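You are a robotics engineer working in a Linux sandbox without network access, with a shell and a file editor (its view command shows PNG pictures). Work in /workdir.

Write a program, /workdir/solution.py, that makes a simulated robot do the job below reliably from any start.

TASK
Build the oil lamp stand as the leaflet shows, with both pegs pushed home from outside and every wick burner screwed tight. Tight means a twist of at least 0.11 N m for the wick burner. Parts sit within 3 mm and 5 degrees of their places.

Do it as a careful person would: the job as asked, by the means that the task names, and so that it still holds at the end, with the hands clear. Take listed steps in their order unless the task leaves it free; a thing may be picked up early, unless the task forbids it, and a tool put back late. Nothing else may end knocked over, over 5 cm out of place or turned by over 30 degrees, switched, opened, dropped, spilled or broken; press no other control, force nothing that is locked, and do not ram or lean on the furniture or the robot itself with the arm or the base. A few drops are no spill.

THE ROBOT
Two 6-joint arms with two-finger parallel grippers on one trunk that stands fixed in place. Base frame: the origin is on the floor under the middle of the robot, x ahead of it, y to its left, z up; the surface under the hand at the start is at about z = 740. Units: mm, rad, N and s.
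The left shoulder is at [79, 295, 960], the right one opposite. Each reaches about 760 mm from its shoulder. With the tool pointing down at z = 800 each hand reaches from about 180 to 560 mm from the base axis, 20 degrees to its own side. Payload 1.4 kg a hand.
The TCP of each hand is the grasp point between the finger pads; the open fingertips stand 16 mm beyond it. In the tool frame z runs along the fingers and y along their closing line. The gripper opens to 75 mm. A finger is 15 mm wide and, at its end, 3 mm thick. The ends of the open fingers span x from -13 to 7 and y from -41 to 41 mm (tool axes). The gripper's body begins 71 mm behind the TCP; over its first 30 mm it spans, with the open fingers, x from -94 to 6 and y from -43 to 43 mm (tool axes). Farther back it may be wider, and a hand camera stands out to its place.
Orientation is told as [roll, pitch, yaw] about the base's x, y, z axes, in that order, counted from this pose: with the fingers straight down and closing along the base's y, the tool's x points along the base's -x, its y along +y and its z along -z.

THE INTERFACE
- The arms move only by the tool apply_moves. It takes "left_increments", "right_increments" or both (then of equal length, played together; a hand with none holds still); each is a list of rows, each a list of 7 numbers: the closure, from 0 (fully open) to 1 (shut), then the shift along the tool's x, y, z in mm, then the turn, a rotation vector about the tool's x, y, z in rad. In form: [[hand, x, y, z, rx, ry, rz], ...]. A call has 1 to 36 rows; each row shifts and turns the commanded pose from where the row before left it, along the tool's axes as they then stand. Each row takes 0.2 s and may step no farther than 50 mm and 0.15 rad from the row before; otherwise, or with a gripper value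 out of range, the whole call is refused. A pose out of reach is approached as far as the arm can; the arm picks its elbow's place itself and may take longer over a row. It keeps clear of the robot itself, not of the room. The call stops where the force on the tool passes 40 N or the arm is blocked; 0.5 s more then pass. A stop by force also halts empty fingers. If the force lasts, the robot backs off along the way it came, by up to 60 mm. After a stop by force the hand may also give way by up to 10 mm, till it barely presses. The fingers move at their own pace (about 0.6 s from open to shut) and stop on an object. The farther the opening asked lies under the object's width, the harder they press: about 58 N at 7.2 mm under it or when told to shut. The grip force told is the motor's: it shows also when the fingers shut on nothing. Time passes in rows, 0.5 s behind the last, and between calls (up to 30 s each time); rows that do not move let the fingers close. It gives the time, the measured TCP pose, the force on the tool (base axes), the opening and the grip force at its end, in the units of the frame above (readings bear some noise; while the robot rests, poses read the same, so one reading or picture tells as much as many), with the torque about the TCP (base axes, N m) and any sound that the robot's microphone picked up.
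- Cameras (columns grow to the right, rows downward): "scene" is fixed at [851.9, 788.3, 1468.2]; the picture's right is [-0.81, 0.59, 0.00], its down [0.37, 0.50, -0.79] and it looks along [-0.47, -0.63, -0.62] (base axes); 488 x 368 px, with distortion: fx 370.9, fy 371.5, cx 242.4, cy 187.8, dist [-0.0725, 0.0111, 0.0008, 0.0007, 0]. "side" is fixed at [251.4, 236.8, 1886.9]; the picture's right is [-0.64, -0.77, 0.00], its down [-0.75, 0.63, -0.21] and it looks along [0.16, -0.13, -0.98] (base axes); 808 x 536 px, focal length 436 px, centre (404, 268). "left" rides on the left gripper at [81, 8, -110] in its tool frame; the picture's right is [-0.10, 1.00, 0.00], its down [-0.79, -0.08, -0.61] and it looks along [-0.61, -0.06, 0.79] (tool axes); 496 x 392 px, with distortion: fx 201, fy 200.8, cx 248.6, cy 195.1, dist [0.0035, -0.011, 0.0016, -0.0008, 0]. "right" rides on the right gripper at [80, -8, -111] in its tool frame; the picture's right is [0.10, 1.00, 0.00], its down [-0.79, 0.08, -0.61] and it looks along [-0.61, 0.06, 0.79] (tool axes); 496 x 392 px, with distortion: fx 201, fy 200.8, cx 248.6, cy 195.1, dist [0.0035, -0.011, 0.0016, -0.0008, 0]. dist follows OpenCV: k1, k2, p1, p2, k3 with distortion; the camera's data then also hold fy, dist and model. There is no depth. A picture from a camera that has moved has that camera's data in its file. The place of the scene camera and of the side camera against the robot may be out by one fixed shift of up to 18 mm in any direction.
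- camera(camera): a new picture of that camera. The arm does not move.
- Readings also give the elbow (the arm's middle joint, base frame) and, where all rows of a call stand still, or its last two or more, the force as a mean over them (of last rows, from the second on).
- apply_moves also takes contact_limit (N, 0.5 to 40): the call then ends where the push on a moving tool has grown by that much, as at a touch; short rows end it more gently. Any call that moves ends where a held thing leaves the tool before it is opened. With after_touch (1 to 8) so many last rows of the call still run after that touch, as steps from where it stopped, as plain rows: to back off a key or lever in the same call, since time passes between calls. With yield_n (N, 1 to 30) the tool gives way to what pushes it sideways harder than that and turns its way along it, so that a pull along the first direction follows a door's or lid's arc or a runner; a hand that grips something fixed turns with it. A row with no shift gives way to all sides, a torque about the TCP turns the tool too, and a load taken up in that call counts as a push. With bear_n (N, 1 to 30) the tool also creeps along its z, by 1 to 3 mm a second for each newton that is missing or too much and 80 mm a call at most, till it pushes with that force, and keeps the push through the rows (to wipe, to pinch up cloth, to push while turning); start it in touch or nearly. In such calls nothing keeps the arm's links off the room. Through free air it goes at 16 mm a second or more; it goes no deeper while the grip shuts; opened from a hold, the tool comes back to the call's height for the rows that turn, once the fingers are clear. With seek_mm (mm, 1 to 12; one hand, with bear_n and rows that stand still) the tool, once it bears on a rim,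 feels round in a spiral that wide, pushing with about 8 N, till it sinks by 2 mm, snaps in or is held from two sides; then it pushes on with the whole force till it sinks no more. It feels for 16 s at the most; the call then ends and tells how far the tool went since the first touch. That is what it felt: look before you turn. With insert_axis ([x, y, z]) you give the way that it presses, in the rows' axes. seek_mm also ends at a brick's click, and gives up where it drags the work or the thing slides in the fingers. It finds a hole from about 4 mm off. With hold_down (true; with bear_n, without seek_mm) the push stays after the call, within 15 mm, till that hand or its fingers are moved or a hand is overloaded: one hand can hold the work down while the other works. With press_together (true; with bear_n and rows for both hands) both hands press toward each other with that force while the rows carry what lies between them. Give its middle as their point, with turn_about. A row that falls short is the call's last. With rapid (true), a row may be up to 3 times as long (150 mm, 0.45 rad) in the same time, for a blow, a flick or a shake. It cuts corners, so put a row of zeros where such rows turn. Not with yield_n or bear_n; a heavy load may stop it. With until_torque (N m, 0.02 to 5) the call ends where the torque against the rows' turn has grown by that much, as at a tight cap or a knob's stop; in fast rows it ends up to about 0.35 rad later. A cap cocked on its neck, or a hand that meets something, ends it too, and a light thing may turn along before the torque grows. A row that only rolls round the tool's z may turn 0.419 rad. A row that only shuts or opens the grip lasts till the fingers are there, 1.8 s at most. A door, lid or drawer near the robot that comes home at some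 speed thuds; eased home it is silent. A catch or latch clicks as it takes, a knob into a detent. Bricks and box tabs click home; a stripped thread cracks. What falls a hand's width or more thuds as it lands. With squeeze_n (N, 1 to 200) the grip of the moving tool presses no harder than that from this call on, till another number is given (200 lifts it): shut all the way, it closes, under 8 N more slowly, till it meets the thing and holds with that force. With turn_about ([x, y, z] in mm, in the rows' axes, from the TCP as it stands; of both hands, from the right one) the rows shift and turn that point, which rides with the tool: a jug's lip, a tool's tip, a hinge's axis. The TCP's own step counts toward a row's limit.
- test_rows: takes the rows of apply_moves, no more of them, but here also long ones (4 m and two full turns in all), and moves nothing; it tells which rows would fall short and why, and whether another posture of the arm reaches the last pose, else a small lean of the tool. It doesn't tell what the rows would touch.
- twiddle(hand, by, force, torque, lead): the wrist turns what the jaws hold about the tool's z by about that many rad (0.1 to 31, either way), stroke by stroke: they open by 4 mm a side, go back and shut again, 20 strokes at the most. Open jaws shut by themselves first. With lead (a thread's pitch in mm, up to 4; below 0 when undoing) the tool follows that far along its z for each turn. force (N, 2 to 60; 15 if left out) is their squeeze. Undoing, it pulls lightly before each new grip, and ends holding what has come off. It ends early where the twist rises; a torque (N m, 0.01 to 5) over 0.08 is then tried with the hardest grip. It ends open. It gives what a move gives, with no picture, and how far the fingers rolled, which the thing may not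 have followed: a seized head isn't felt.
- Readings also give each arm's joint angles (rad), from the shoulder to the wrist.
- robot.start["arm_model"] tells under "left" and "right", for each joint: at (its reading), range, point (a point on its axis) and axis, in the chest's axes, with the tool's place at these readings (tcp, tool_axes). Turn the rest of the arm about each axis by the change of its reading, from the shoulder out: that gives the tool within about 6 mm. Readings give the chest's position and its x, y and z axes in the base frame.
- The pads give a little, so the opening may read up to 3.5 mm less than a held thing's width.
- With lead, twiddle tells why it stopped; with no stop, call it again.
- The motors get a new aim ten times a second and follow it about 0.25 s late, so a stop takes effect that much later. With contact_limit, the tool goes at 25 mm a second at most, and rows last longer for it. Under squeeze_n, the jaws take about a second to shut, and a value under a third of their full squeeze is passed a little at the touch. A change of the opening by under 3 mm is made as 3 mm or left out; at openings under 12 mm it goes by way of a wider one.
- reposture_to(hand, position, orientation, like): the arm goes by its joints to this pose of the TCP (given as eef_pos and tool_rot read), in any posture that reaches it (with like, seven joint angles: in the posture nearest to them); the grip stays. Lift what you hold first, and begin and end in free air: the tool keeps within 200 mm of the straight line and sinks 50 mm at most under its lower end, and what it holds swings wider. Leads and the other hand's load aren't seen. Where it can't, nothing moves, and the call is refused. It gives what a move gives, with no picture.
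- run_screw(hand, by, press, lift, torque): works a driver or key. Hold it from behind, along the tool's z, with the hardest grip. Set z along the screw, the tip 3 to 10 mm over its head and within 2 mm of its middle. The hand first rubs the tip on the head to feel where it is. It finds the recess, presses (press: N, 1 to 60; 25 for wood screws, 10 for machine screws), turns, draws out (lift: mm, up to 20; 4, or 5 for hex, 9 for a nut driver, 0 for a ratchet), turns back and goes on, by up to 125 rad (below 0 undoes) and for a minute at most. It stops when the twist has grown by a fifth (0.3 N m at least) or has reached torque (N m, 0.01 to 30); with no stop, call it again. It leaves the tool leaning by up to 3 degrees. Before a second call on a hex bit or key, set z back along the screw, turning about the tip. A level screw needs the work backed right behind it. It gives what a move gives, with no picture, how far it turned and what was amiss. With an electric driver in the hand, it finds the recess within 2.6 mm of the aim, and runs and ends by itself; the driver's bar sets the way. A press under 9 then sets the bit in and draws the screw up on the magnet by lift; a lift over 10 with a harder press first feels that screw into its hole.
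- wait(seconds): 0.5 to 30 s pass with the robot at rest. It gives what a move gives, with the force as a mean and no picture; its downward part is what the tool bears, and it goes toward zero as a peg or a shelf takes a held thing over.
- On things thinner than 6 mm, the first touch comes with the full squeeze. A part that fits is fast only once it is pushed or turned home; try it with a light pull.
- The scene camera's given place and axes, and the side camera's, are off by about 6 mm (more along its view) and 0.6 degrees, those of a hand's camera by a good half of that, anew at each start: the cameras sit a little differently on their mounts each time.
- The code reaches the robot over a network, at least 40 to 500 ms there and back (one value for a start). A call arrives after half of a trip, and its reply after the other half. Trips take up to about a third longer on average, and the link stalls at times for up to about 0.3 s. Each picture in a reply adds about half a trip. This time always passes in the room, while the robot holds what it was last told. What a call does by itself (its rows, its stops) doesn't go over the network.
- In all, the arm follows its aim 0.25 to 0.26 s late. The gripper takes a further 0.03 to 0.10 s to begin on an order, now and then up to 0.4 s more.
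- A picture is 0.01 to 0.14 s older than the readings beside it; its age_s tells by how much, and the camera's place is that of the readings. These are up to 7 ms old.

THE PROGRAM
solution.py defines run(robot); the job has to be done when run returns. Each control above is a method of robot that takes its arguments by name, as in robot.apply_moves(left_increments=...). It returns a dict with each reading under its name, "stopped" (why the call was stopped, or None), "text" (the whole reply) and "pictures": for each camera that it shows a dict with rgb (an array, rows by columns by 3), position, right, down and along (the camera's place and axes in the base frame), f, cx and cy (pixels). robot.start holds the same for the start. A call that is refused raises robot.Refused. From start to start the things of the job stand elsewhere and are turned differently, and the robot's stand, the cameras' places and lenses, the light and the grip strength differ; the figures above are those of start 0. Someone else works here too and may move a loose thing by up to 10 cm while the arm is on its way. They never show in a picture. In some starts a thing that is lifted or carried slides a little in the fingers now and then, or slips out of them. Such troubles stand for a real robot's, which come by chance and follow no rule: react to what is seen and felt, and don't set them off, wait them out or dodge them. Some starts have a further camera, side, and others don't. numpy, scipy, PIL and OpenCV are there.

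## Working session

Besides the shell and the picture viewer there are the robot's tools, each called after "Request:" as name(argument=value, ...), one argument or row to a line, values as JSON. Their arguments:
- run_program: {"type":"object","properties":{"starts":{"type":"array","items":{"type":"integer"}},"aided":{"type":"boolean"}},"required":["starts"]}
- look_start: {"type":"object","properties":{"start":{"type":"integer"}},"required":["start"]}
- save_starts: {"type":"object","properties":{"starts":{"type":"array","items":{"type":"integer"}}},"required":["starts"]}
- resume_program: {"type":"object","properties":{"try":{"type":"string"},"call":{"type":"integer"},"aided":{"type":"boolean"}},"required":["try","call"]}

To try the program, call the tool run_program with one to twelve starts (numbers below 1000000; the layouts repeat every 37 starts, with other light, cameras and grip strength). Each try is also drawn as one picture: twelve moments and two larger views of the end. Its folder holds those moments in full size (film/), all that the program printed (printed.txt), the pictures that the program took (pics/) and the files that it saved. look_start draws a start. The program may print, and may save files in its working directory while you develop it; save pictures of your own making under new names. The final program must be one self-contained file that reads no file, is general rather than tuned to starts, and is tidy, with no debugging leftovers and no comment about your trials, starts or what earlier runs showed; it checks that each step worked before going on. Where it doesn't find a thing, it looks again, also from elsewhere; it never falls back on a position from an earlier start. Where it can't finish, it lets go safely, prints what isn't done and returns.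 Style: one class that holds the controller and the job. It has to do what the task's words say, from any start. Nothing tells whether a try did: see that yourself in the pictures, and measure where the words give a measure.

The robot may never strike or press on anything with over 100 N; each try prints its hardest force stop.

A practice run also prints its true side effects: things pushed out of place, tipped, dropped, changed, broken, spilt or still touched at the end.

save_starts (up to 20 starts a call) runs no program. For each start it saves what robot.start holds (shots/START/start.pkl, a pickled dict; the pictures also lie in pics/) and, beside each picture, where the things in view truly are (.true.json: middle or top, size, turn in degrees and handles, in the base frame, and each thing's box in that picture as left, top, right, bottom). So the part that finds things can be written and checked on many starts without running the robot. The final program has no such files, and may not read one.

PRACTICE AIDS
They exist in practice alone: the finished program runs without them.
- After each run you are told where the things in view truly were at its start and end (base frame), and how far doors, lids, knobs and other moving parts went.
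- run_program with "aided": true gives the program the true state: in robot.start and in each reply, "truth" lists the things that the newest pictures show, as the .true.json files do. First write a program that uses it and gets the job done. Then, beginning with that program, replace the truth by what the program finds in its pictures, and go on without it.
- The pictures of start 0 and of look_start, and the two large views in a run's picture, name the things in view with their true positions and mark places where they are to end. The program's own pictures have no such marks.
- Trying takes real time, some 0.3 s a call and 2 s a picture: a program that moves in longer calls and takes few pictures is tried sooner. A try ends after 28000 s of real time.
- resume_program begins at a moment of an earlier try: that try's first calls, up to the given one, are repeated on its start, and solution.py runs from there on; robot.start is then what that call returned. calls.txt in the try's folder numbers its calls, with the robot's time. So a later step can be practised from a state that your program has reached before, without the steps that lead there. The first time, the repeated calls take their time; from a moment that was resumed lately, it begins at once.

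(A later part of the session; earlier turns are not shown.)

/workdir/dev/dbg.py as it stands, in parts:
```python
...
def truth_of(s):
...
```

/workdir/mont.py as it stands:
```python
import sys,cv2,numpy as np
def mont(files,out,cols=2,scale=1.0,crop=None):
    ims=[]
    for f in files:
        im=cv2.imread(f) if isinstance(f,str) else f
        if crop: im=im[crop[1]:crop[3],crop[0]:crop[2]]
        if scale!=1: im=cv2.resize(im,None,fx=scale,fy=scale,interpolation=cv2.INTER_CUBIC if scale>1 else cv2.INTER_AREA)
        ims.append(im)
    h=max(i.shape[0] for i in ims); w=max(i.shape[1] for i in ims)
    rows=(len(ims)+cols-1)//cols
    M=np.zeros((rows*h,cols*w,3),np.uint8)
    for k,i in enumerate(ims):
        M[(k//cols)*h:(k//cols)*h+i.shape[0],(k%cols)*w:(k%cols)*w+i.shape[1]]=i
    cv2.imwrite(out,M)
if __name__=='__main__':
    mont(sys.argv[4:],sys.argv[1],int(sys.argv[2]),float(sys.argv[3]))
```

```bash
cd /workdir && cat src/c_est.py
```

```text
# ---------------------------------------------------------------- controller and job

OFFSETS = np.array([9, 7, 6, 35, 35, 40]) * 1e-3  # how far the joints' zeros may be out
GIVE = np.array([0, -2, -1, -19, -4, 0]) * 1e-3  # how they usually yield to the hand's weight
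PLAY = np.array([1.2, 1.2, 1.5, 2.5, 2.5, 3.0]) * 1e-3  # joint error that no calibration explains
MODEL_ERROR = spread(0.12, 0.0012)
STANDOFF, SLACK = 45.0, 9.0  # how far the hand stops short of a part, and each finger beside it
LIFT = 15 * Z
PITCH = 2.0
# Where each hand looks over the table from: x, y, heading and tilt.
LOOKOUTS = [(320, 190, -0.3, 0.1), (300, 130, -0.9, 0.1), (420, 140, -0.6, 0.25), (510, 200, -0.25, 0.25),
            (490, 430, 0, 0.2), (330, 520, 0.8, 0.15), (270, 300, 0.9, 0.05), (300, 390, 0.1, 0.1)]
SQUEEZE = {"post": 40, "rail": 45, "peg": 45, "green": 25, "yellow": 25, "burner": 30, "chimney": 12,
           "finial": 35}


class Setback(Exception):
    """A step did not go as planned."""


class LampStand:
    """The controller of both arms, and the job."""

    def __init__(self, robot):
        self.robot, self.reading = robot, robot.start
        self.random = np.random.default_rng(0)
        self.covariance, self.nodes, self.things = np.zeros((0, 0)), [], []
        self.steps, self.upset = leaflet(), False
        self.hints, self.losses, self.mishaps = [], [], []
        self.peg_pushes = 0
        self.table_top = 40.0 * (np.abs(CELLS[:, :, 0, :2] - [475, 0]) < [275, 620]).all(-1)
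        self.note_clutter(170.0 * (CELLS[:, :, 0, 0] > 200))
        self.arms = [self.new_arm("left", 1), self.new_arm("right", -1)]

    # ------------------------------------------------------------ estimation

    def new_node(self, covariance, **fields):
        """Adds six unknowns to the filter: a frame on a parent, or one value for each joint."""
        count = len(self.covariance)
        self.covariance = np.pad(self.covariance, (0, 6))
        self.covariance[count:, count:] = covariance
        self.nodes.append(Record(at=slice(count, count + 6), **fields))
        return self.nodes[-1]

    def new_arm(self, name, side):
        """An arm of unknown errors. These are known to leave the TCP true at its home place."""
        read_pose = self.read_pose(name)
        arm = Record(name=name, side=side, joints=backward(side, aimed([310, 300 * side, 960], 0, 0)),
                     mount=inverse(read_pose) @ camera_pose(self.reading["pictures"][name]),
                     table=np.float32([-0.15, 0.09]), lead=np.array([-STICTION, STICTION]),
                     closure=0.0, load=None, parked=False, in_doubt=False)
        arm.offset, arm.give, arm.play = (
            self.new_node(np.diag(size ** 2), value=mean)
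            for size, mean in ((OFFSETS, np.zeros(6)), (np.abs(GIVE) + 0.003, GIVE), (PLAY, np.zeros(6))))
        arm.foot = self.new_node(spread([20, 20, 8], 0.003), parent=None, frame=shift(shoulder(side)))
        arm.tool = self.new_node(spread(2, 0.012), parent=arm, frame=np.eye(4))
        arm.camera = self.new_node(spread([2.5, 2, 3.5], 0.005), parent=arm.tool, frame=arm.mount)
        arm.image = self.new_node(spread(0, 0), parent=None, frame=np.eye(4))  # of what it holds
        tool, slopes = self.locate(arm.tool)
        information = np.diag([0.4, 0.4, 0.4, 0, 0, 0])
        self.update(slopes, information, information @ difference(forward(side, arm.joints), tool))
        self.note_joints(arm, backward(side, read_pose))
        arm.aim = arm.joints.copy()
        return arm

    def true_joints(self, arm, joints):
        return joints + arm.offset.value + arm.play.value + arm.give.value * sag(joints)

    def locate(self, node):
        """The pose of a node in the room, and how it depends on the filter's unknowns."""
        if node is None:
            return np.eye(4), np.zeros((6, len(self.covariance)))
        is_arm = hasattr(node, "joints")
        parent, slopes = self.locate(node.foot if is_arm else node.parent)
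        if is_arm:
            joints = self.true_joints(node, node.joints)
            frame = parent @ shift(-shoulder(node.side)) @ forward(node.side, joints)
            turns = jacobian(node.side, joints)
            own = [(node.offset, turns), (node.play, turns),
                   (node.give, turns * sag(joints))]
        else:
            frame, own = parent @ node.frame, [(node, np.eye(6))]
        slopes = lever(frame[:3, 3] - parent[:3, 3]) @ slopes
        for unknown, effect in own:
            slopes[:, unknown.at] += twice(parent[:3, :3]) @ effect
        return frame, slopes

    def where(self, node):
        return self.locate(node)[0]

    def relative(self, node, other):
        """The pose of a node, and how its place against another node depends on the unknowns."""
        (frame, slopes), (origin, others) = self.locate(node), self.locate(other)
        return frame, slopes - lever(frame[:3, 3] - origin[:3, 3]) @ others

    def update(self, slopes, information, pull):
        """One Kalman step, with a measurement in information form."""
        cross = self.covariance @ slopes.T
        gain = cross @ np.linalg.inv(np.eye(6) + information @ (slopes @ cross + MODEL_ERROR))
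        self.covariance -= gain @ information @ cross.T
        self.covariance = (self.covariance + self.covariance.T) / 2
        steps = gain @ pull
        for node in self.nodes:
            if hasattr(node, "value"):
                node.value = node.value + steps[node.at]
            else:
                node.frame = nudged(node.frame, steps[node.at])

    def loosen(self, node, covariance):
        """Makes a node less certain, by a covariance in the room's axes."""
        axes = twice(self.where(node.parent)[:3, :3])
        self.covariance[node.at, node.at] += axes.T @ covariance @ axes

    def attach(self, node, parent):
        """Lets a node ride on another from now on, where it now is."""
        frame, slopes = self.relative(node, parent)
        origin = self.where(parent)
        change = np.eye(len(self.covariance))
        change[node.at] = twice(origin[:3, :3].T) @ slopes
        self.covariance = change @ self.covariance @ change.T
        node.parent, node.frame = parent, inverse(origin) @ frame

    def assume(self, node, parent, frame, covariance):
        """Forgets where a node was and puts it at a frame on a parent."""
        self.covariance[node.at], self.covariance[:, node.at] = 0, 0
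        node.parent, node.frame = parent, frame
        self.loosen(node, covariance)

    def note_joints(self, arm, joints):
        """Takes over new joint readings; the play changes as the joints travel."""
        travel = np.abs(joints - arm.joints)
        kept = np.exp(-travel / 0.4 - travel.sum() / 1.5)
        arm.joints, arm.play.value = joints, arm.play.value * kept
        self.covariance[arm.play.at] *= kept[:, None]
        self.covariance[:, arm.play.at] *= kept
        self.covariance[arm.play.at, arm.play.at] += np.diag((1 - kept ** 2) * PLAY ** 2)

    def new_thing(self, kind, frame, covariance):
        thing = self.new_node(covariance, kind=kind, shape=SHAPES[kind], parent=None, frame=frame,
                              eyes=[], trusted=False, misses=0, votes=0, seen=None, seat=None)
        self.things.append(thing)
        return thing

    def forget(self, thing):
        for node in self.nodes:
            if getattr(node, "parent", None) is thing:
                self.attach(node, None)
        if thing.seat:
            thing.seat.thing, thing.seat.done = None, False
        self.things.remove(thing)
        self.nodes.remove(thing)
        self.covariance = np.delete(np.delete(self.covariance, thing.at, 0), thing.at, 1)
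        for index, node in enumerate(self.nodes):
            node.at = slice(6 * index, 6 * index + 6)

    def sure(self, kind):
        """The parts of a kind that were seen from enough places."""
        return [thing for thing in self.things if thing.kind == kind and thing.trusted]

    def missing(self):
        return [kind for kind, count in COUNTS.items() if len(self.sure(kind)) < count]

    # ------------------------------------------------------------ seeing

    def gap(self, arm):
        return float(self.reading[arm.name + "_finger_gap"])

    def picture(self, arm):
        return self.robot.camera(camera=arm.name)["pictures"][arm.name]

    def view(self, arm, picture):
        """The view that a picture of a hand camera gives, with both hands masked out."""
        self.note_joints(arm, backward(arm.side, camera_pose(picture) @ inverse(arm.mount)))
        view = view_of(picture, self.where(arm.camera))
        view.arm, tool, gap = arm, self.where(arm.tool), self.gap(arm)
        slider = np.array([[7, 23, -68.5], [7, -35, -68.5], [7, -35, -90], [7, 23, -90]]) + gap / 2 * Y
        housing = np.array([[-5, -44, -72], [-5, 44, -72], [-5, 50, -130], [-5, -50, -130]])
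        for corners in (*on_fingers(FINGER, gap), slider * [1, arm.side, 1], housing):
            fill(view.covered, project(view, apply(tool, corners)))
        other = self.other(arm)
        for *centre, radius in np.column_stack(self.balls(other, other.joints, self.gap(other))):
            away = depth(view, np.array(centre))
            if away > 40:
                cv2.circle(view.covered, np.rint(project(view, np.array(centre))).astype(int).tolist(),
                           int((radius + 6) * view.focal[0] / away), 1, -1)
        view.covered = widened(view.covered, 3)
        self.note_table(view)
        return view

    def note_table(self, view):
        """Finds the blue of the table, which all other colours are counted from."""
        grid = np.mgrid[220:760:10, -480:480:10, TABLE:TABLE + 1].reshape(3, -1).T
        values = read(view.chroma, project(view, grid)[:, None])[:, 0]
        values = values[in_sight(view, grid) & (values[:, 1] - values[:, 0] > 0.14)]
        if len(values) > 150:
            view.arm.table = np.median(values, 0)
        view.table = view.arm.table

    def calibrate_camera(self, view):
        """Finds where the camera sits on the hand, from the outline of the fingers."""
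        frame, slopes = self.relative(view.arm.tool, view.arm.camera)
        bare = Record(**{**vars(view), "covered": np.zeros_like(view.covered)})
        found = fit(bare, finger_shape(self.gap(view.arm)), frame,
                    slopes @ self.covariance @ slopes.T + MODEL_ERROR, solids_of([]), self.random)
        if found and found.support > 0.6:
            self.update(slopes, found.information / 4, found.pull / 4)
            view.frame = self.where(view.arm.camera)
        return found

    def blockers(self, but):
        """What can hide a thing: the shelf and all other things, except glass in a hand."""
        clear = [arm.load for arm in self.arms if arm.load and arm.load.kind == "chimney"]
        return solids_of(self.bodies(but, *clear) + [SHELF])

    def match(self, view, thing, doubt=0):
        """Fits one thing to a view, within its own uncertainty and some further doubt."""
        view.frame = self.where(view.arm.camera)
        frame, slopes = self.relative(view.arm.image if thing is view.arm.load else thing, view.arm.camera)
        covariance = slopes @ self.covariance @ slopes.T + MODEL_ERROR + doubt
        found = fit(view, thing.shape, frame, covariance, self.blockers(thing), self.random)
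        if found:
            found.slopes = slopes
            found.good = (found.support > (0.5 if np.all(doubt == 0) else 0.58) and found.weakest > 0.35
                          and (found.colour > 0.3 or thing.trusted and found.support > 0.65 > 2 * found.bare)
                          and found.step @ np.linalg.solve(covariance, found.step) < 25
                          and found.count * found.support > 14)
        return found

    def measure(self, view, thing, doubt=0):
        """Lets the filter learn from a thing in a view, if it is there."""
        found = thing.seen = self.match(view, thing, doubt)
        if not (found and found.good):
            return False
        self.loosen(thing, np.zeros((6, 6)) + 4 * doubt)
        self.update(found.slopes, found.information, found.pull)
        view.frame = self.where(view.arm.camera)
        if found.support > 0.62 and found.share > 0.5:
            thing.misses = 0
            if all(np.linalg.norm(view.frame[:3, 3] - eye) > 60 for eye in thing.eyes):
                thing.eyes = thing.eyes[-4:] + [view.frame[:3, 3]]
                thing.trusted |= len(thing.eyes) >= (5 if self.toppled(thing) else 2)
        if thing.parent is None and thing.kind == "finial" and self.upright(thing):
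            self.orient(view, thing)
        if thing.parent is None and thing.kind in ("post", "green", "yellow", "burner") and self.toppled(thing):
            self.reverse(view, thing)
        return True

    def reverse(self, view, thing):
        """Turns a lying part end for end if its outline in all views so far suggests so."""
        middle = shift(thing.shape.solids[0, :3])
        other = thing.frame @ middle @ spin(np.pi * X) @ inverse(middle)
        match = (0.5 - likeness(view, "cloth")) * (1 - (view.covered | silhouette(view, self.bodies(thing))))
        now, then = (match[silhouette(view, [(thing.shape, frame)]) > 0].sum() for frame in (thing.frame, other))
        thing.votes += now - then
        if thing.votes < 0:
            thing.frame, thing.votes = other, -thing.votes

    def orient(self, view, finial):
        """Turns the finial as its outline in all views so far suggests; edges alone may mislead."""
        frames = shift(finial.frame[:3, 3]) @ turns(36)[:18]
        match = (likeness(view, finial.shape.colour) - 0.5) * (1 - view.covered)
        finial.votes = finial.votes + np.array(
            [match[silhouette(view, [(finial.shape, frame)]) > 0].sum() for frame in frames])
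        best = frames[finial.votes.argmax()]
        if abs(best[:3, 0] @ finial.frame[:3, 1]) > 0.25:
            finial.frame = best
            self.loosen(finial, spread(0, [0, 0, 0.15]))

    def sliding(self, thing, size, turn):
        """The doubt about a thing that may have been moved along what it rests on."""
        return spread([size, size, 0], [0, 0, turn * (thing.kind not in ROUND or not self.upright(thing))])

    def upright(self, thing):
        return abs(self.where(thing)[2, 2]) > 0.9

    def toppled(self, thing):
        """Whether a part rests in a way that is unusual for it."""
        return thing.kind != "finial" and self.upright(thing) == (thing.kind == "peg")

    def state(self):
        return self.covariance.copy(), [dict(vars(node)) for node in self.nodes]

    def restore(self, state):
        self.covariance = state[0].copy()
        for node, fields in zip(self.nodes, state[1]):
            vars(node).update(fields)

    def track(self, view):
        """Measures all things in a view. In doubt, the match that most of them agree with counts."""
        sizes = []
        for thing in self.things:
            points = apply(self.where(thing), thing.shape.skin)
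            sizes.append(in_sight(view, points).sum() / np.linalg.norm(points - view.frame[:3, 3], axis=1).mean())
            thing.seen = None
        things = [self.things[index] for index in np.argsort(sizes)[::-1] if sizes[index] > 0.01]
        slopes = [self.relative(thing, view.arm.camera)[1][:3] for thing in things]
        if all(np.trace(each @ self.covariance @ each.T) < 7 ** 2 for each in slopes[:3]):
            for thing in things:
                self.measure(view, thing)
            return
        start, outcomes = self.state(), []
        for first in sorted(things, key=lambda thing: thing.kind in ("base", "rail", "chimney"))[:6]:
            self.restore(start)
            rest = [thing for thing in [first] + [thing for thing in things if thing is not first]
                    if not self.measure(view, thing)]
            rest = [thing for thing in rest if not self.measure(view, thing) and self.amiss(thing)]
            outcomes.append((sum(thing.seen.support for thing in things if self.found(thing)), self.state()))
            if len(rest) <= len(things) / 6:
                break
        self.restore(max(outcomes, key=lambda each: each[0])[1])
        view.frame = self.where(view.arm.camera)

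    def found(self, thing):
        return bool(thing.seen and thing.seen.good)

    def amiss(self, thing):
        """Whether the last view should have shown a thing well, and did not."""
        return bool(thing.seen and not thing.seen.good and thing.seen.share > 0.6 and thing.seen.count > 18)

    def weed(self, view):
        """Follows the loose parts that have shifted, and forgets those that are not there."""
        for thing in list(filter(self.amiss, self.things)):
            bare = thing.seen.bare
            if not thing.trusted:
                self.lose(thing)
            elif thing.parent is None and not self.measure(view, thing, self.sliding(thing, 3, 0.05)):
                thing.misses += 6 if bare > 0.75 else 3 if bare > 0.5 else 0.5
                if thing.misses > 5 and thing.kind not in ("base", "rail"):
                    self.lose(thing)
        for thing in sorted(self.things, key=lambda thing: len(thing.eyes)):
            if thing.seen and thing.parent is None and thing.kind not in ("base", "rail") and self.clashes(thing):
                self.forget(thing)

    def clashes(self, thing):
        points = apply(self.where(thing), np.vstack([thing.shape.skin, thing.shape.solids[:, :3]]))
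        return distance(points, solids_of(self.bodies(thing))).min() < -5

    def lose(self, thing):
        """Forgets a part. If it was ever well seen, the search for it begins at that place."""
        if len(thing.eyes) > 1:
            self.losses.append(self.where(thing)[:3, 3])
        self.forget(thing)

    def guess(self, view, kinds, patch, ignored):
        """Adds the part that explains a patch best, if one does."""
        guesses = sorted(((overlap, kind, frame) for kind in kinds
                          for overlap, frame in propose(view, kind, patch, ignored, TABLE) if overlap > 0.5),
                         key=lambda each: -each[0])
        best, choice = 0.66, None
        for overlap, kind, rest in guesses[:4]:
            blind = kind == "finial" and rest[2, 2] > 0.9  # the patch may not show how it is turned
            for frame in rest @ turns(10)[:5 if blind else 1]:
                thing = self.new_thing(kind, frame, spread(0.1, 0.002))
                away = np.linalg.norm((frame - view.frame)[:3, 3])
                found = self.match(view, thing, self.sliding(thing, away / 50, 0.2 if blind else 0.12))
                if (found and found.good and np.linalg.eigvalsh(found.information[:2, :2])[0] > 0.05
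                        and not self.clashes(thing)):
                    score = found.support + (overlap - 0.75) / 4 - 0.1 * self.toppled(thing)
                    if score > best:
                        best, choice = score, (kind, nudged(frame, found.step * [1, 1, 0, 0, 0, 1]))
                self.forget(thing)
        if choice:
            thing = self.new_thing(*choice, spread(0.1, 0.002))
            self.measure(view, thing, self.sliding(thing, 4, 0.1))
        elif guesses:
            self.hints.insert(0, guesses[0][2][:3, 3])

    def discover(self, view):
        """Looks for the missing parts among the patches that no known part accounts for."""
        for colour in COLOURS:
            kinds = [kind for kind in self.missing() if SHAPES[kind].colour == colour]
            if not kinds:
                continue
            known = widened(silhouette(view, self.bodies()), 2)
            ignored = known | view.covered
            if {"base", "rail"} <= {thing.kind for thing in self.things}:
                ignored |= backdrop(view, known)
            for patch in patches(view, colour, ignored):
                self.guess(view, kinds, patch, ignored)
        for thing in list(self.things):
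            if not thing.trusted and thing.kind not in self.missing():
                self.forget(thing)

    def stand(self):
        """The base and all that is seated on it."""
        return [seat.thing for seat in self.seats() if seat.thing]

    def follow_stand(self, view):
        """Measures all things in a view, and looks farther round if the stand is not where it was."""
        start, stand, outcomes = self.state(), self.stand(), []
        for size in (0, 8, 30):
            self.restore(start)
            if size:
                self.loosen(stand[0], self.sliding(stand[0], size, size / 250))
            self.track(view)
            if sum(map(self.amiss, stand)) <= sum(map(self.found, stand)):
                return
            outcomes.append(self.state())
        self.restore(outcomes[0])
        view.frame = self.where(view.arm.camera)

    def look(self, arm, picture=None):
        view = self.view(arm, picture or self.picture(arm))
        self.follow_stand(view)
        view.found, view.amiss = sum(map(self.found, self.things)), sum(map(self.amiss, self.things))
        self.weed(view)
        self.discover(view)
        return view

    def note_clutter(self, heights):
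        """Keeps the distance of each cell from the unknown things, which stand this high."""
        near = distance(CELLS[:, :, 1].reshape(-1, 3), solids_of(self.bodies())) < 10
        self.heights = heights * ~near.reshape(heights.shape)
        empty = CELLS[..., 2] >= TABLE + self.heights[..., None]
        empty[-1, -1, 0] = False
        self.clutter = np.float32(ndimage.distance_transform_edt(empty) * CELL - CELL)
```

```bash
cd /workdir && grep -l "lay{" dev/*.py; grep -h "lay{" dev/*.py | grep -v "p=f" | head; grep -v "  look\|  relax\| CK " runs/030_start27/ev.txt | grep -v stroke | cut -c1-220 | head -12;  grep -v "  look\|  relax\| CK " runs/030_start27/ev.txt | grep -v stroke | grep -i "chimney" | cut -c1-200 | head -20
```

```text
dev/dry.py
dev/feas.py
dev/live.py
dev/t_l.py
    if s: print(r,'*' if os.path.exists(f'/workdir/v/lay{r}.pkl') else '',s.replace('.0',''))
        if not s.missing(): pickle.dump((s.table_top,s.heights,[(t.kind,s.where(t)) for t in s.things]),open(f'/workdir/v/lay{startno()%37}.pkl','wb'))
    j=make(r);print(r,'S' if os.path.exists(f'/workdir/v/lay{r}.pkl') else '',[(t.kind,F(apply(j.where(t),t.shape.skin).mean(0)[:2],0),int(apply(j.where(t),t.shape.skin)[:,0].min())) for t in j.things if apply(j.where(t),t.shape.skin)[:,0].min()<180])
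  35   71.9 map 0 128 3
  35   71.9 survey 19 missing []
  35   71.9 err [2.9, 6.3, 2.0, 3.2, 2.4, 1.3, 4.6, 2.7, 3.5, 2.2, 3.5, 99.0, 3.9, 3.4, 2.5, 2.4]
  35   71.9 MOVE post[318.0, 224.0, 740.0] left -> seat [403.0, 131.0, 748.0] w 36 tilt 10 10
  47  108.8   shut [35.4] [36]
  58  127.8   tap rim 22 [-0.6, -0.3, 25.7] [-0.3, 1.0, 19.9, -0.0, -0.0, -0.2] up 0
  60  130.0   sink 26 [-1.0, -0.2, 20.1, -0.2, -0.0, -0.3] [-0.6, -0.8, 23.7, 0.1, -0.0, -0.3] [1.3, -0.6, -1.6]
  76  150.8   tap rim 22 [-2.1, -0.2, 26.7] [0.2, -1.1, 21.9, -0.2, 0.2, 0.1] up 0
  79  173.1   feel [0.2, -1.1, 21.9, -0.2, 0.2, 0.1] [-0.2, -2.4, 22.8, -0.8, 0.9, -0.0]
  81  175.1   sink 26 [-3.0, -1.7, 23.4, -0.9, 1.0, -0.1] [-3.8, -2.3, 26.0, -0.9, 0.9, -0.2] [-0.2, 0.1, -1.8]
  92  189.0   tap rim 22 [-0.2, 0.6, 25.8] [0.6, 0.9, 16.4, 0.1, -0.3, 0.2] up 0
  94  192.2   sink -3.0 [-1.2, 0.2, 16.8, -0.0, -0.1, 0.1] [0.0, 0.7, 0.6, 0.0, -0.2, 0.1] [1.2, 1.4, 5.6]
 282  541.4   LOSE chimney[782.0, 485.0, 740.0] weed
1290 2983.0 END ['burner', 'chimney', 'chimney', 'chimney', 'chimney', 'finial']
```

```bash
cd /workdir && cat > dev/t2.py <<'EOF'
from dbg import *
import collections
P=collections.defaultdict(list)
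for r in range(37):
    for k,f in truth_of(r): P[k].append(f[:3,3])
for k,v in P.items():
    v=np.array(v);d=np.hypot(v[:,0]-60,np.abs(v[:,1])-300);print(k,len(v),v[:,0].min().round(),v[:,0].max().round(),v[:,1].min().round(),v[:,1].max().round(),'reach',np.sort(d)[-5:].round())
EOF
./py dev/t2.py; cat m.sh; ls runs/030_start27/o | head -20 | tr '\n' ' '; ./m.sh 030_start27 3 0.8 8 10 12 14 282 280
```

```text
base 37 394.0 566.0 -79.0 176.0 reach [529. 534. 538. 538. 586.]
rail 37 270.0 446.0 -72.0 157.0 reach [420. 429. 431. 443. 475.]
post 74 201.0 715.0 -517.0 513.0 reach [630. 647. 662. 677. 678.]
peg 74 169.0 416.0 -204.0 248.0 reach [361. 370. 373. 388. 405.]
green 74 225.0 704.0 -467.0 569.0 reach [618. 627. 642. 645. 653.]
chimney 148 194.0 762.0 -507.0 546.0 reach [614. 644. 654. 656. 703.]
yellow 74 193.0 765.0 -500.0 519.0 reach [628. 637. 666. 704. 707.]
finial 37 129.0 687.0 -516.0 51.0 reach [589. 625. 628. 658. 670.]
burner 37 177.0 597.0 -110.0 651.0 reach [484. 485. 488. 523. 538.]
#!/bin/bash
# m.sh RUN cols scale call...
d=$(ls -d runs/$1* | head -1); c=$2; s=$3; shift 3; f=(); for n in "$@"; do f+=("$d/o/$n.jpg"); done
python mont.py v/m.png $c $s "${f[@]}"
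1001.jpg 1007.jpg 101.jpg 1010.jpg 1012.jpg 1017.jpg 1019.jpg 1022.jpg 103.jpg 1030.jpg 1037.jpg 1044.jpg 105.jpg 1051.jpg 1058.jpg 1067.jpg 1074.jpg 108.jpg 1081.jpg 1090.jpg [ WARN:0@0.007] global loadsave.cpp:275 findDecoder imread_('runs/030_start27/o/8.jpg'): can't open/read file: check file path/integrity
Traceback (most recent call last):
  File "/workdir/mont.py", line 16, in <module>
    mont(sys.argv[4:],sys.argv[1],int(sys.argv[2]),float(sys.argv[3]))
    ~~~~^^^^^^^^^^^^^^^^^^^^^^^^^^^^^^^^^^^^^^^^^^^^^^^^^^^^^^^^^^^^^^
  File "/workdir/mont.py", line 7, in mont
    if scale!=1: im=cv2.resize(im,None,fx=scale,fy=scale,interpolation=cv2.INTER_CUBIC if scale>1 else cv2.INTER_AREA)
                    ~~~~~~~~~~^^^^^^^^^^^^^^^^^^^^^^^^^^^^^^^^^^^^^^^^^^^^^^^^^^^^^^^^^^^^^^^^^^^^^^^^^^^^^^^^^^^^^^^^
cv2.error: OpenCV(4.12.0) /io/opencv/modules/imgproc/src/resize.cpp:4208: error: (-215:Assertion failed) !ssize.empty() in function 'resize'
```

```bash
cd /workdir && ls runs/030_start27/o | sort -n | head -12 | tr '\n' ' '; ls runs/030_start27/pics | head -24 | tr '\n' ' '; cat dev/live.py
```

```text
38.jpg 40.jpg 42.jpg 48.jpg 50.jpg 52.jpg 57.jpg 59.jpg 61.jpg 66.jpg 71.jpg 80.jpg 000_left.json 000_left.png 000_right.json 000_right.png 000_scene.json 000_scene.png 000_side.json 000_side.png 004_left.json 004_left.png 006_left.json 006_left.png 009_left.json 009_left.png 011_left.json 011_left.png 014_left.json 014_left.png 017_left.json 017_left.png 020_left.json 020_left.png 022_left.json 022_left.png from dbg import *
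import os,glob,traceback,functools
class Live(LampStand):
    def ev(s,*t):
        with open('ev.txt','a') as f: print(f"{s.robot.n+s.__dict__.get('n0',0):4d} {s.reading['clock']:6.1f}",*t,file=f)
    def nm(s,t): return t.kind+str(F(s.where(t)[:3,3],0))
    def look(s,a,picture=None):
        v=super().look(a,picture)
        if not s.__dict__.get('mapping'):
            n=s.robot.n+s.__dict__.get('n0',0);who=[f.name for f in traceback.extract_stack()[:-1] if f.filename.endswith('job.py')][-3:]
            os.makedirs('o',exist_ok=True);cv2.imwrite(f'o/{n}.jpg',overlay(s,v,2,label=f'{n} {a.name} '+'>'.join(who)),[1,80])
            L=a.load;x=''
            if L: x=f' load {L.kind} '+(f'sup{L.seen.support:.2f} n{L.seen.count} col{L.seen.colour:.2f} w{L.seen.weakest:.2f} step{F(L.seen.step*[1,1,1,57,57,57])}' if L.seen else 'unseen')
            s.ev('  look',a.name[0],'>'.join(who[-2:]),f'{v.found}/{v.amiss}',[f'{t.kind}:{t.seen.support:.2f}/{t.seen.colour:.2f}/{t.seen.weakest:.2f}/b{t.seen.bare:.1f}' for t in s.things if s.amiss(t)] or '',x)
        return v
    def take(s,r):
        if r['stopped']: s.ev('  STOP',r['stopped'],txt(r)[:160])
        return super().take(r)
    def relax(s,a):
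        s.ev('  relax',a.name[0],sys._getframe(1).f_code.co_name,F((a.aim-a.joints)*1e3,0));super().relax(a)
    def map_out(s,t):
        s.mapping=True;v=super().map_out(t);s.mapping=False;return v
    def measure(s,v,t,doubt=0):
        c=sys._getframe(1).f_code.co_name;r=super().measure(v,t,doubt)
        if c=='check_load': s.ev('  SLID',t.kind,F(t.seen.step[:3]),round(t.seen.support,2))
        return r
    def witness(s,a):
        t=a.load;b=t.frame
        try: super().witness(a)
        finally: s.ev('  WITNESS',t.kind,D(t.frame@shift(20*Z),b@shift(20*Z)))
    def track(s,v):
        super().track(v)
        if sys._getframe(1).f_code.co_name=='witness':
            n=s.robot.n+s.__dict__.get('n0',0);cv2.imwrite(f'o/{n}.jpg',overlay(s,v,2,label=f'{n} witness'),[1,80]);t=s.other(v.arm).load
            s.ev('  wit',t.seen and f'{t.seen.good} sup{t.seen.support:.2f} n{t.seen.count} w{t.seen.weakest:.2f}')
    def squeeze_pegs(s,p):
        s.pushers=p
        try: r=super().squeeze_pegs(p)
        finally: s.pushers=None
        s.ev('  left',round(r,1));return r
    def reverse(s,v,t):
        b=t.frame;super().reverse(v,t)
        if t.frame is not b: s.ev('  REVERSED',s.nm(t),round(t.votes))
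    def note_map(s,*v): s.ev('map',*v)
    def note_stroke(s,a,h,f,tw): s.ev(f'  stroke h{h:.2f} f{f} tw{tw:.3f} lag{F(a.lag*1e3,0)} F{s.reading[a.name+"_force"]}')
    def survey(s):
        if s.things: return
        super().survey();s.ev('survey',len(s.things),'missing',s.missing())
        T=truth_of(startno());e=[]
        for k,f in T:
            d=[np.linalg.norm(apply(s.where(t),t.shape.skin.mean(0)[None])-apply(f,SHAPES[k].skin.mean(0)[None])) for t in kinds(s,k)];e.append(min(d+[99]))
        s.ev('err',F(e))
        if not s.missing(): pickle.dump((s.table_top,s.heights,[(t.kind,s.where(t)) for t in s.things]),open(f'/workdir/v/lay{startno()%37}.pkl','wb'))
    def ck(s):
        n=s.robot.n+s.__dict__.get('n0',0);d={k:v for k,v in vars(s).items() if k not in('robot','clutter')};d['n0']=n
        pickle.dump(d,open(f'ck_{n}_{s.reading["clock"]:.2f}.pkl','wb'));s.ev('CK',n)
    def advance(s,step):
        if s.robot.n>int(open('/workdir/dev/limit.txt').read()): raise KeyError('limit')
        s.ck();t0=time.process_time()
        try: super().advance(step)
        except Exception as e:
            s.ev('SETBACK',type(e).__name__,str(e)[:200],'>'.join(f.name for f in traceback.extract_tb(e.__traceback__) if f.filename.endswith('job.py')));raise
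    def carry_out(s,m):
        g=s.where(m.thing)@m.turn@m.grip;e=m.end.frame@m.grip;tl=lambda g:round(np.degrees(np.arccos(-g[2,2])))
        s.ev('MOVE',s.nm(m.thing),m.arm.name,'->','seat' if m.end.seat else 'stop',F(m.end.frame[:3,3],0),'w',m.width,'tilt',tl(g),tl(e));super().carry_out(m)
    def shut_on(s,arms,t,w):
        try: super().shut_on(arms,t,w)
        finally: s.ev('  shut',[s.gap(a) for a in arms],w)
    def O(s,t,seat): return F(s.offset(t,seat)*[1,1,1,57.3,57.3,57.3])
    def sink(s,a,seat,h):
        b=s.O(a.load,seat);super().sink(a,seat,h);s.ev('  sink',h,b,s.O(a.load,seat),s.reading[a.name+'_force'])
    def feel_round(s,a,seat,d):
        b=s.O(a.load,seat);super().feel_round(a,seat,d);s.ev('  feel',b,s.O(a.load,seat))
    def enter(s,a,seat):
        s.cur=seat;a.in_doubt|=os.path.exists('/workdir/dev/always')
        try: super().enter(a,seat)
        finally: s.cur=None
    def glide(s,a,tool,pace=12.,learn=True):
        c=s.__dict__.get('cur');b=c and pace==5 and s.O(a.load,c)
        super().glide(a,tool,pace,learn)
        if b: s.ev('  tap rim',c.rim,b[:3],s.O(a.load,c),'up',round(s.seat_pose(c)[2,0]))
    def confirm(s,t,seat):
        b=s.O(t,seat)
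        try: super().confirm(t,seat)
        finally: s.ev('  confirm',t.kind,b,s.O(t,seat))
    def move_rail(s,rail,*fr,**k):
        super().move_rail(rail,*fr,**k);s.ev('  rail',F(s.rail_ends(rail,s.steps[2][0])),s.O(rail,s.steps[2][0])[3],[s.reading[a.name+'_force'] for a in s.arms])
    def press(s,p):
        b=[s.where(a.tool) for a,_,_ in p];super().press(p)
        s.ev('  press',[(round(np.linalg.norm(f)),F((s.where(a.tool)-q)[:3,3]@unit(f))) for (a,f,_),q in zip(p,b)],[F(s.miss(e.arm,s.seat_pose(e.seat)@e.frame)[:3]@-e.out) for e in s.__dict__.get('pushers') or []])
    def push_pegs(s,seats):
        s.ev('PUSH',[s.O(q.thing,q) for q in seats])
        try: super().push_pegs(seats)
        finally: s.ev('  pushed',[s.O(q.thing,q) for q in seats])
    def screw(s,seat): s.ev('SCREW',s.nm(seat.thing));super().screw(seat)
    def screwing_grip(s,b):
        r=super().screwing_grip(b);s.ev('  grip',r[0].name,'tilt',round(np.degrees(np.arccos(-r[1].frame[2,2]))),F(r[2:],2));return r
    def rescue(s,step):
        m=super().rescue(step)
        if m: s.ev('RESCUE')
        return m
    def fit_rail(s,*a): s.ev('RAIL');super().fit_rail(*a)
    def lose(s,t): s.ev('  LOSE',s.nm(t),sys._getframe(1).f_code.co_name);super().lose(t)
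    def recover(s):
        s.ev('RECOVER')
        try: super().recover()
        except Exception as e:
            s.ev('SETBACK',type(e).__name__,str(e)[:200],'>'.join(f.name for f in traceback.extract_tb(e.__traceback__) if f.filename.endswith('job.py')));raise
        s.ev('  missing',s.missing())
def load(path,robot,cls=Live):
    j=cls.__new__(cls);j.__dict__.update(pickle.load(open(path,'rb')));j.robot=robot
    for t in j.things: t.shape=SHAPES[t.kind];t.seen=None
    for q,n in zip(j.seats(),[q for st in leaflet() for q in st]): vars(q).update({k:v for k,v in vars(n).items() if k not in('on','thing','done')})
    for k,v in dict(mishaps=[],peg_pushes=0,losses=[]).items(): vars(j).setdefault(k,v)
    for a in j.arms: vars(a).setdefault('in_doubt',False)
    j.note_clutter(j.heights);return j
def run(robot,cls=Live):
    c=robot.start['clock']
    if c>0:
        P=glob.glob(f'/workdir/runs/*_start{startno()}*/ck_*_*.*.pkl');P=[p for p in P if abs(float(p[:-4].split('_')[-1])-c)<12]
        p=min(P,key=lambda p:np.abs(np.subtract(*[r['left_eef_pos']+r['right_eef_pos'] for r in(pickle.load(open(p,'rb'))['reading'],robot.start)])).sum())
        j=load(p,Tap(robot),cls);j.ev('resumed',p)
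    else: j=cls(Tap(robot))
    try: j.build();j.finish()
    except Exception: j.ev(traceback.format_exc());print(traceback.format_exc()[-600:])
    j.ev('END',[q.kind for q in j.seats() if not q.done]);j.ck()
```

```bash
cd /workdir && python mont.py v/m.png 3 1.0 runs/030_start27/pics/009_left.png runs/030_start27/pics/011_left.png runs/030_start27/pics/014_left.png && cp v/m.png v/m2.png && cat src/b_see.py | sed -n 1,400p | grep -n "^def \|^[A-Z_]* = " 
```

```text
4:COLOURS = {"walnut": (41, 72, 0.3), "beech": (26, 40, 0.42), "warm": (5, 72, 0.35),
8:def camera_pose(picture):
13:def view_of(picture, frame):
25:def depth(view, points):
29:def project(view, points):
42:def on_level(view, pixels, height):
51:def read(image, pixels):
57:def in_sight(view, points):
64:def fill(mask, pixels):
68:def widened(mask, pixels):
72:def likeness(view, colour):
90:def edge_tensor(view, blur):
98:def edge_samples(view, form, frame, blockers, spacing=2.5):
124:def search(view, form, frame, covariance, blockers, random):
156:def find_edges(view, samples, colour, reach):
178:def fit(view, form, frame, covariance, blockers, random):
213:def silhouette(view, bodies):
222:def centroid(mask):
227:def backdrop(view, known):
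234:def patches(view, colour, ignored):
247:def propose(view, kind, patch, ignored, level):
273:CELLS = CORNER + CELL * np.moveaxis(np.indices((100, 200, 36)), 0, -1).astype(np.float32)
276:def carve(views, bodies):
299:def sample(grid, points):
```

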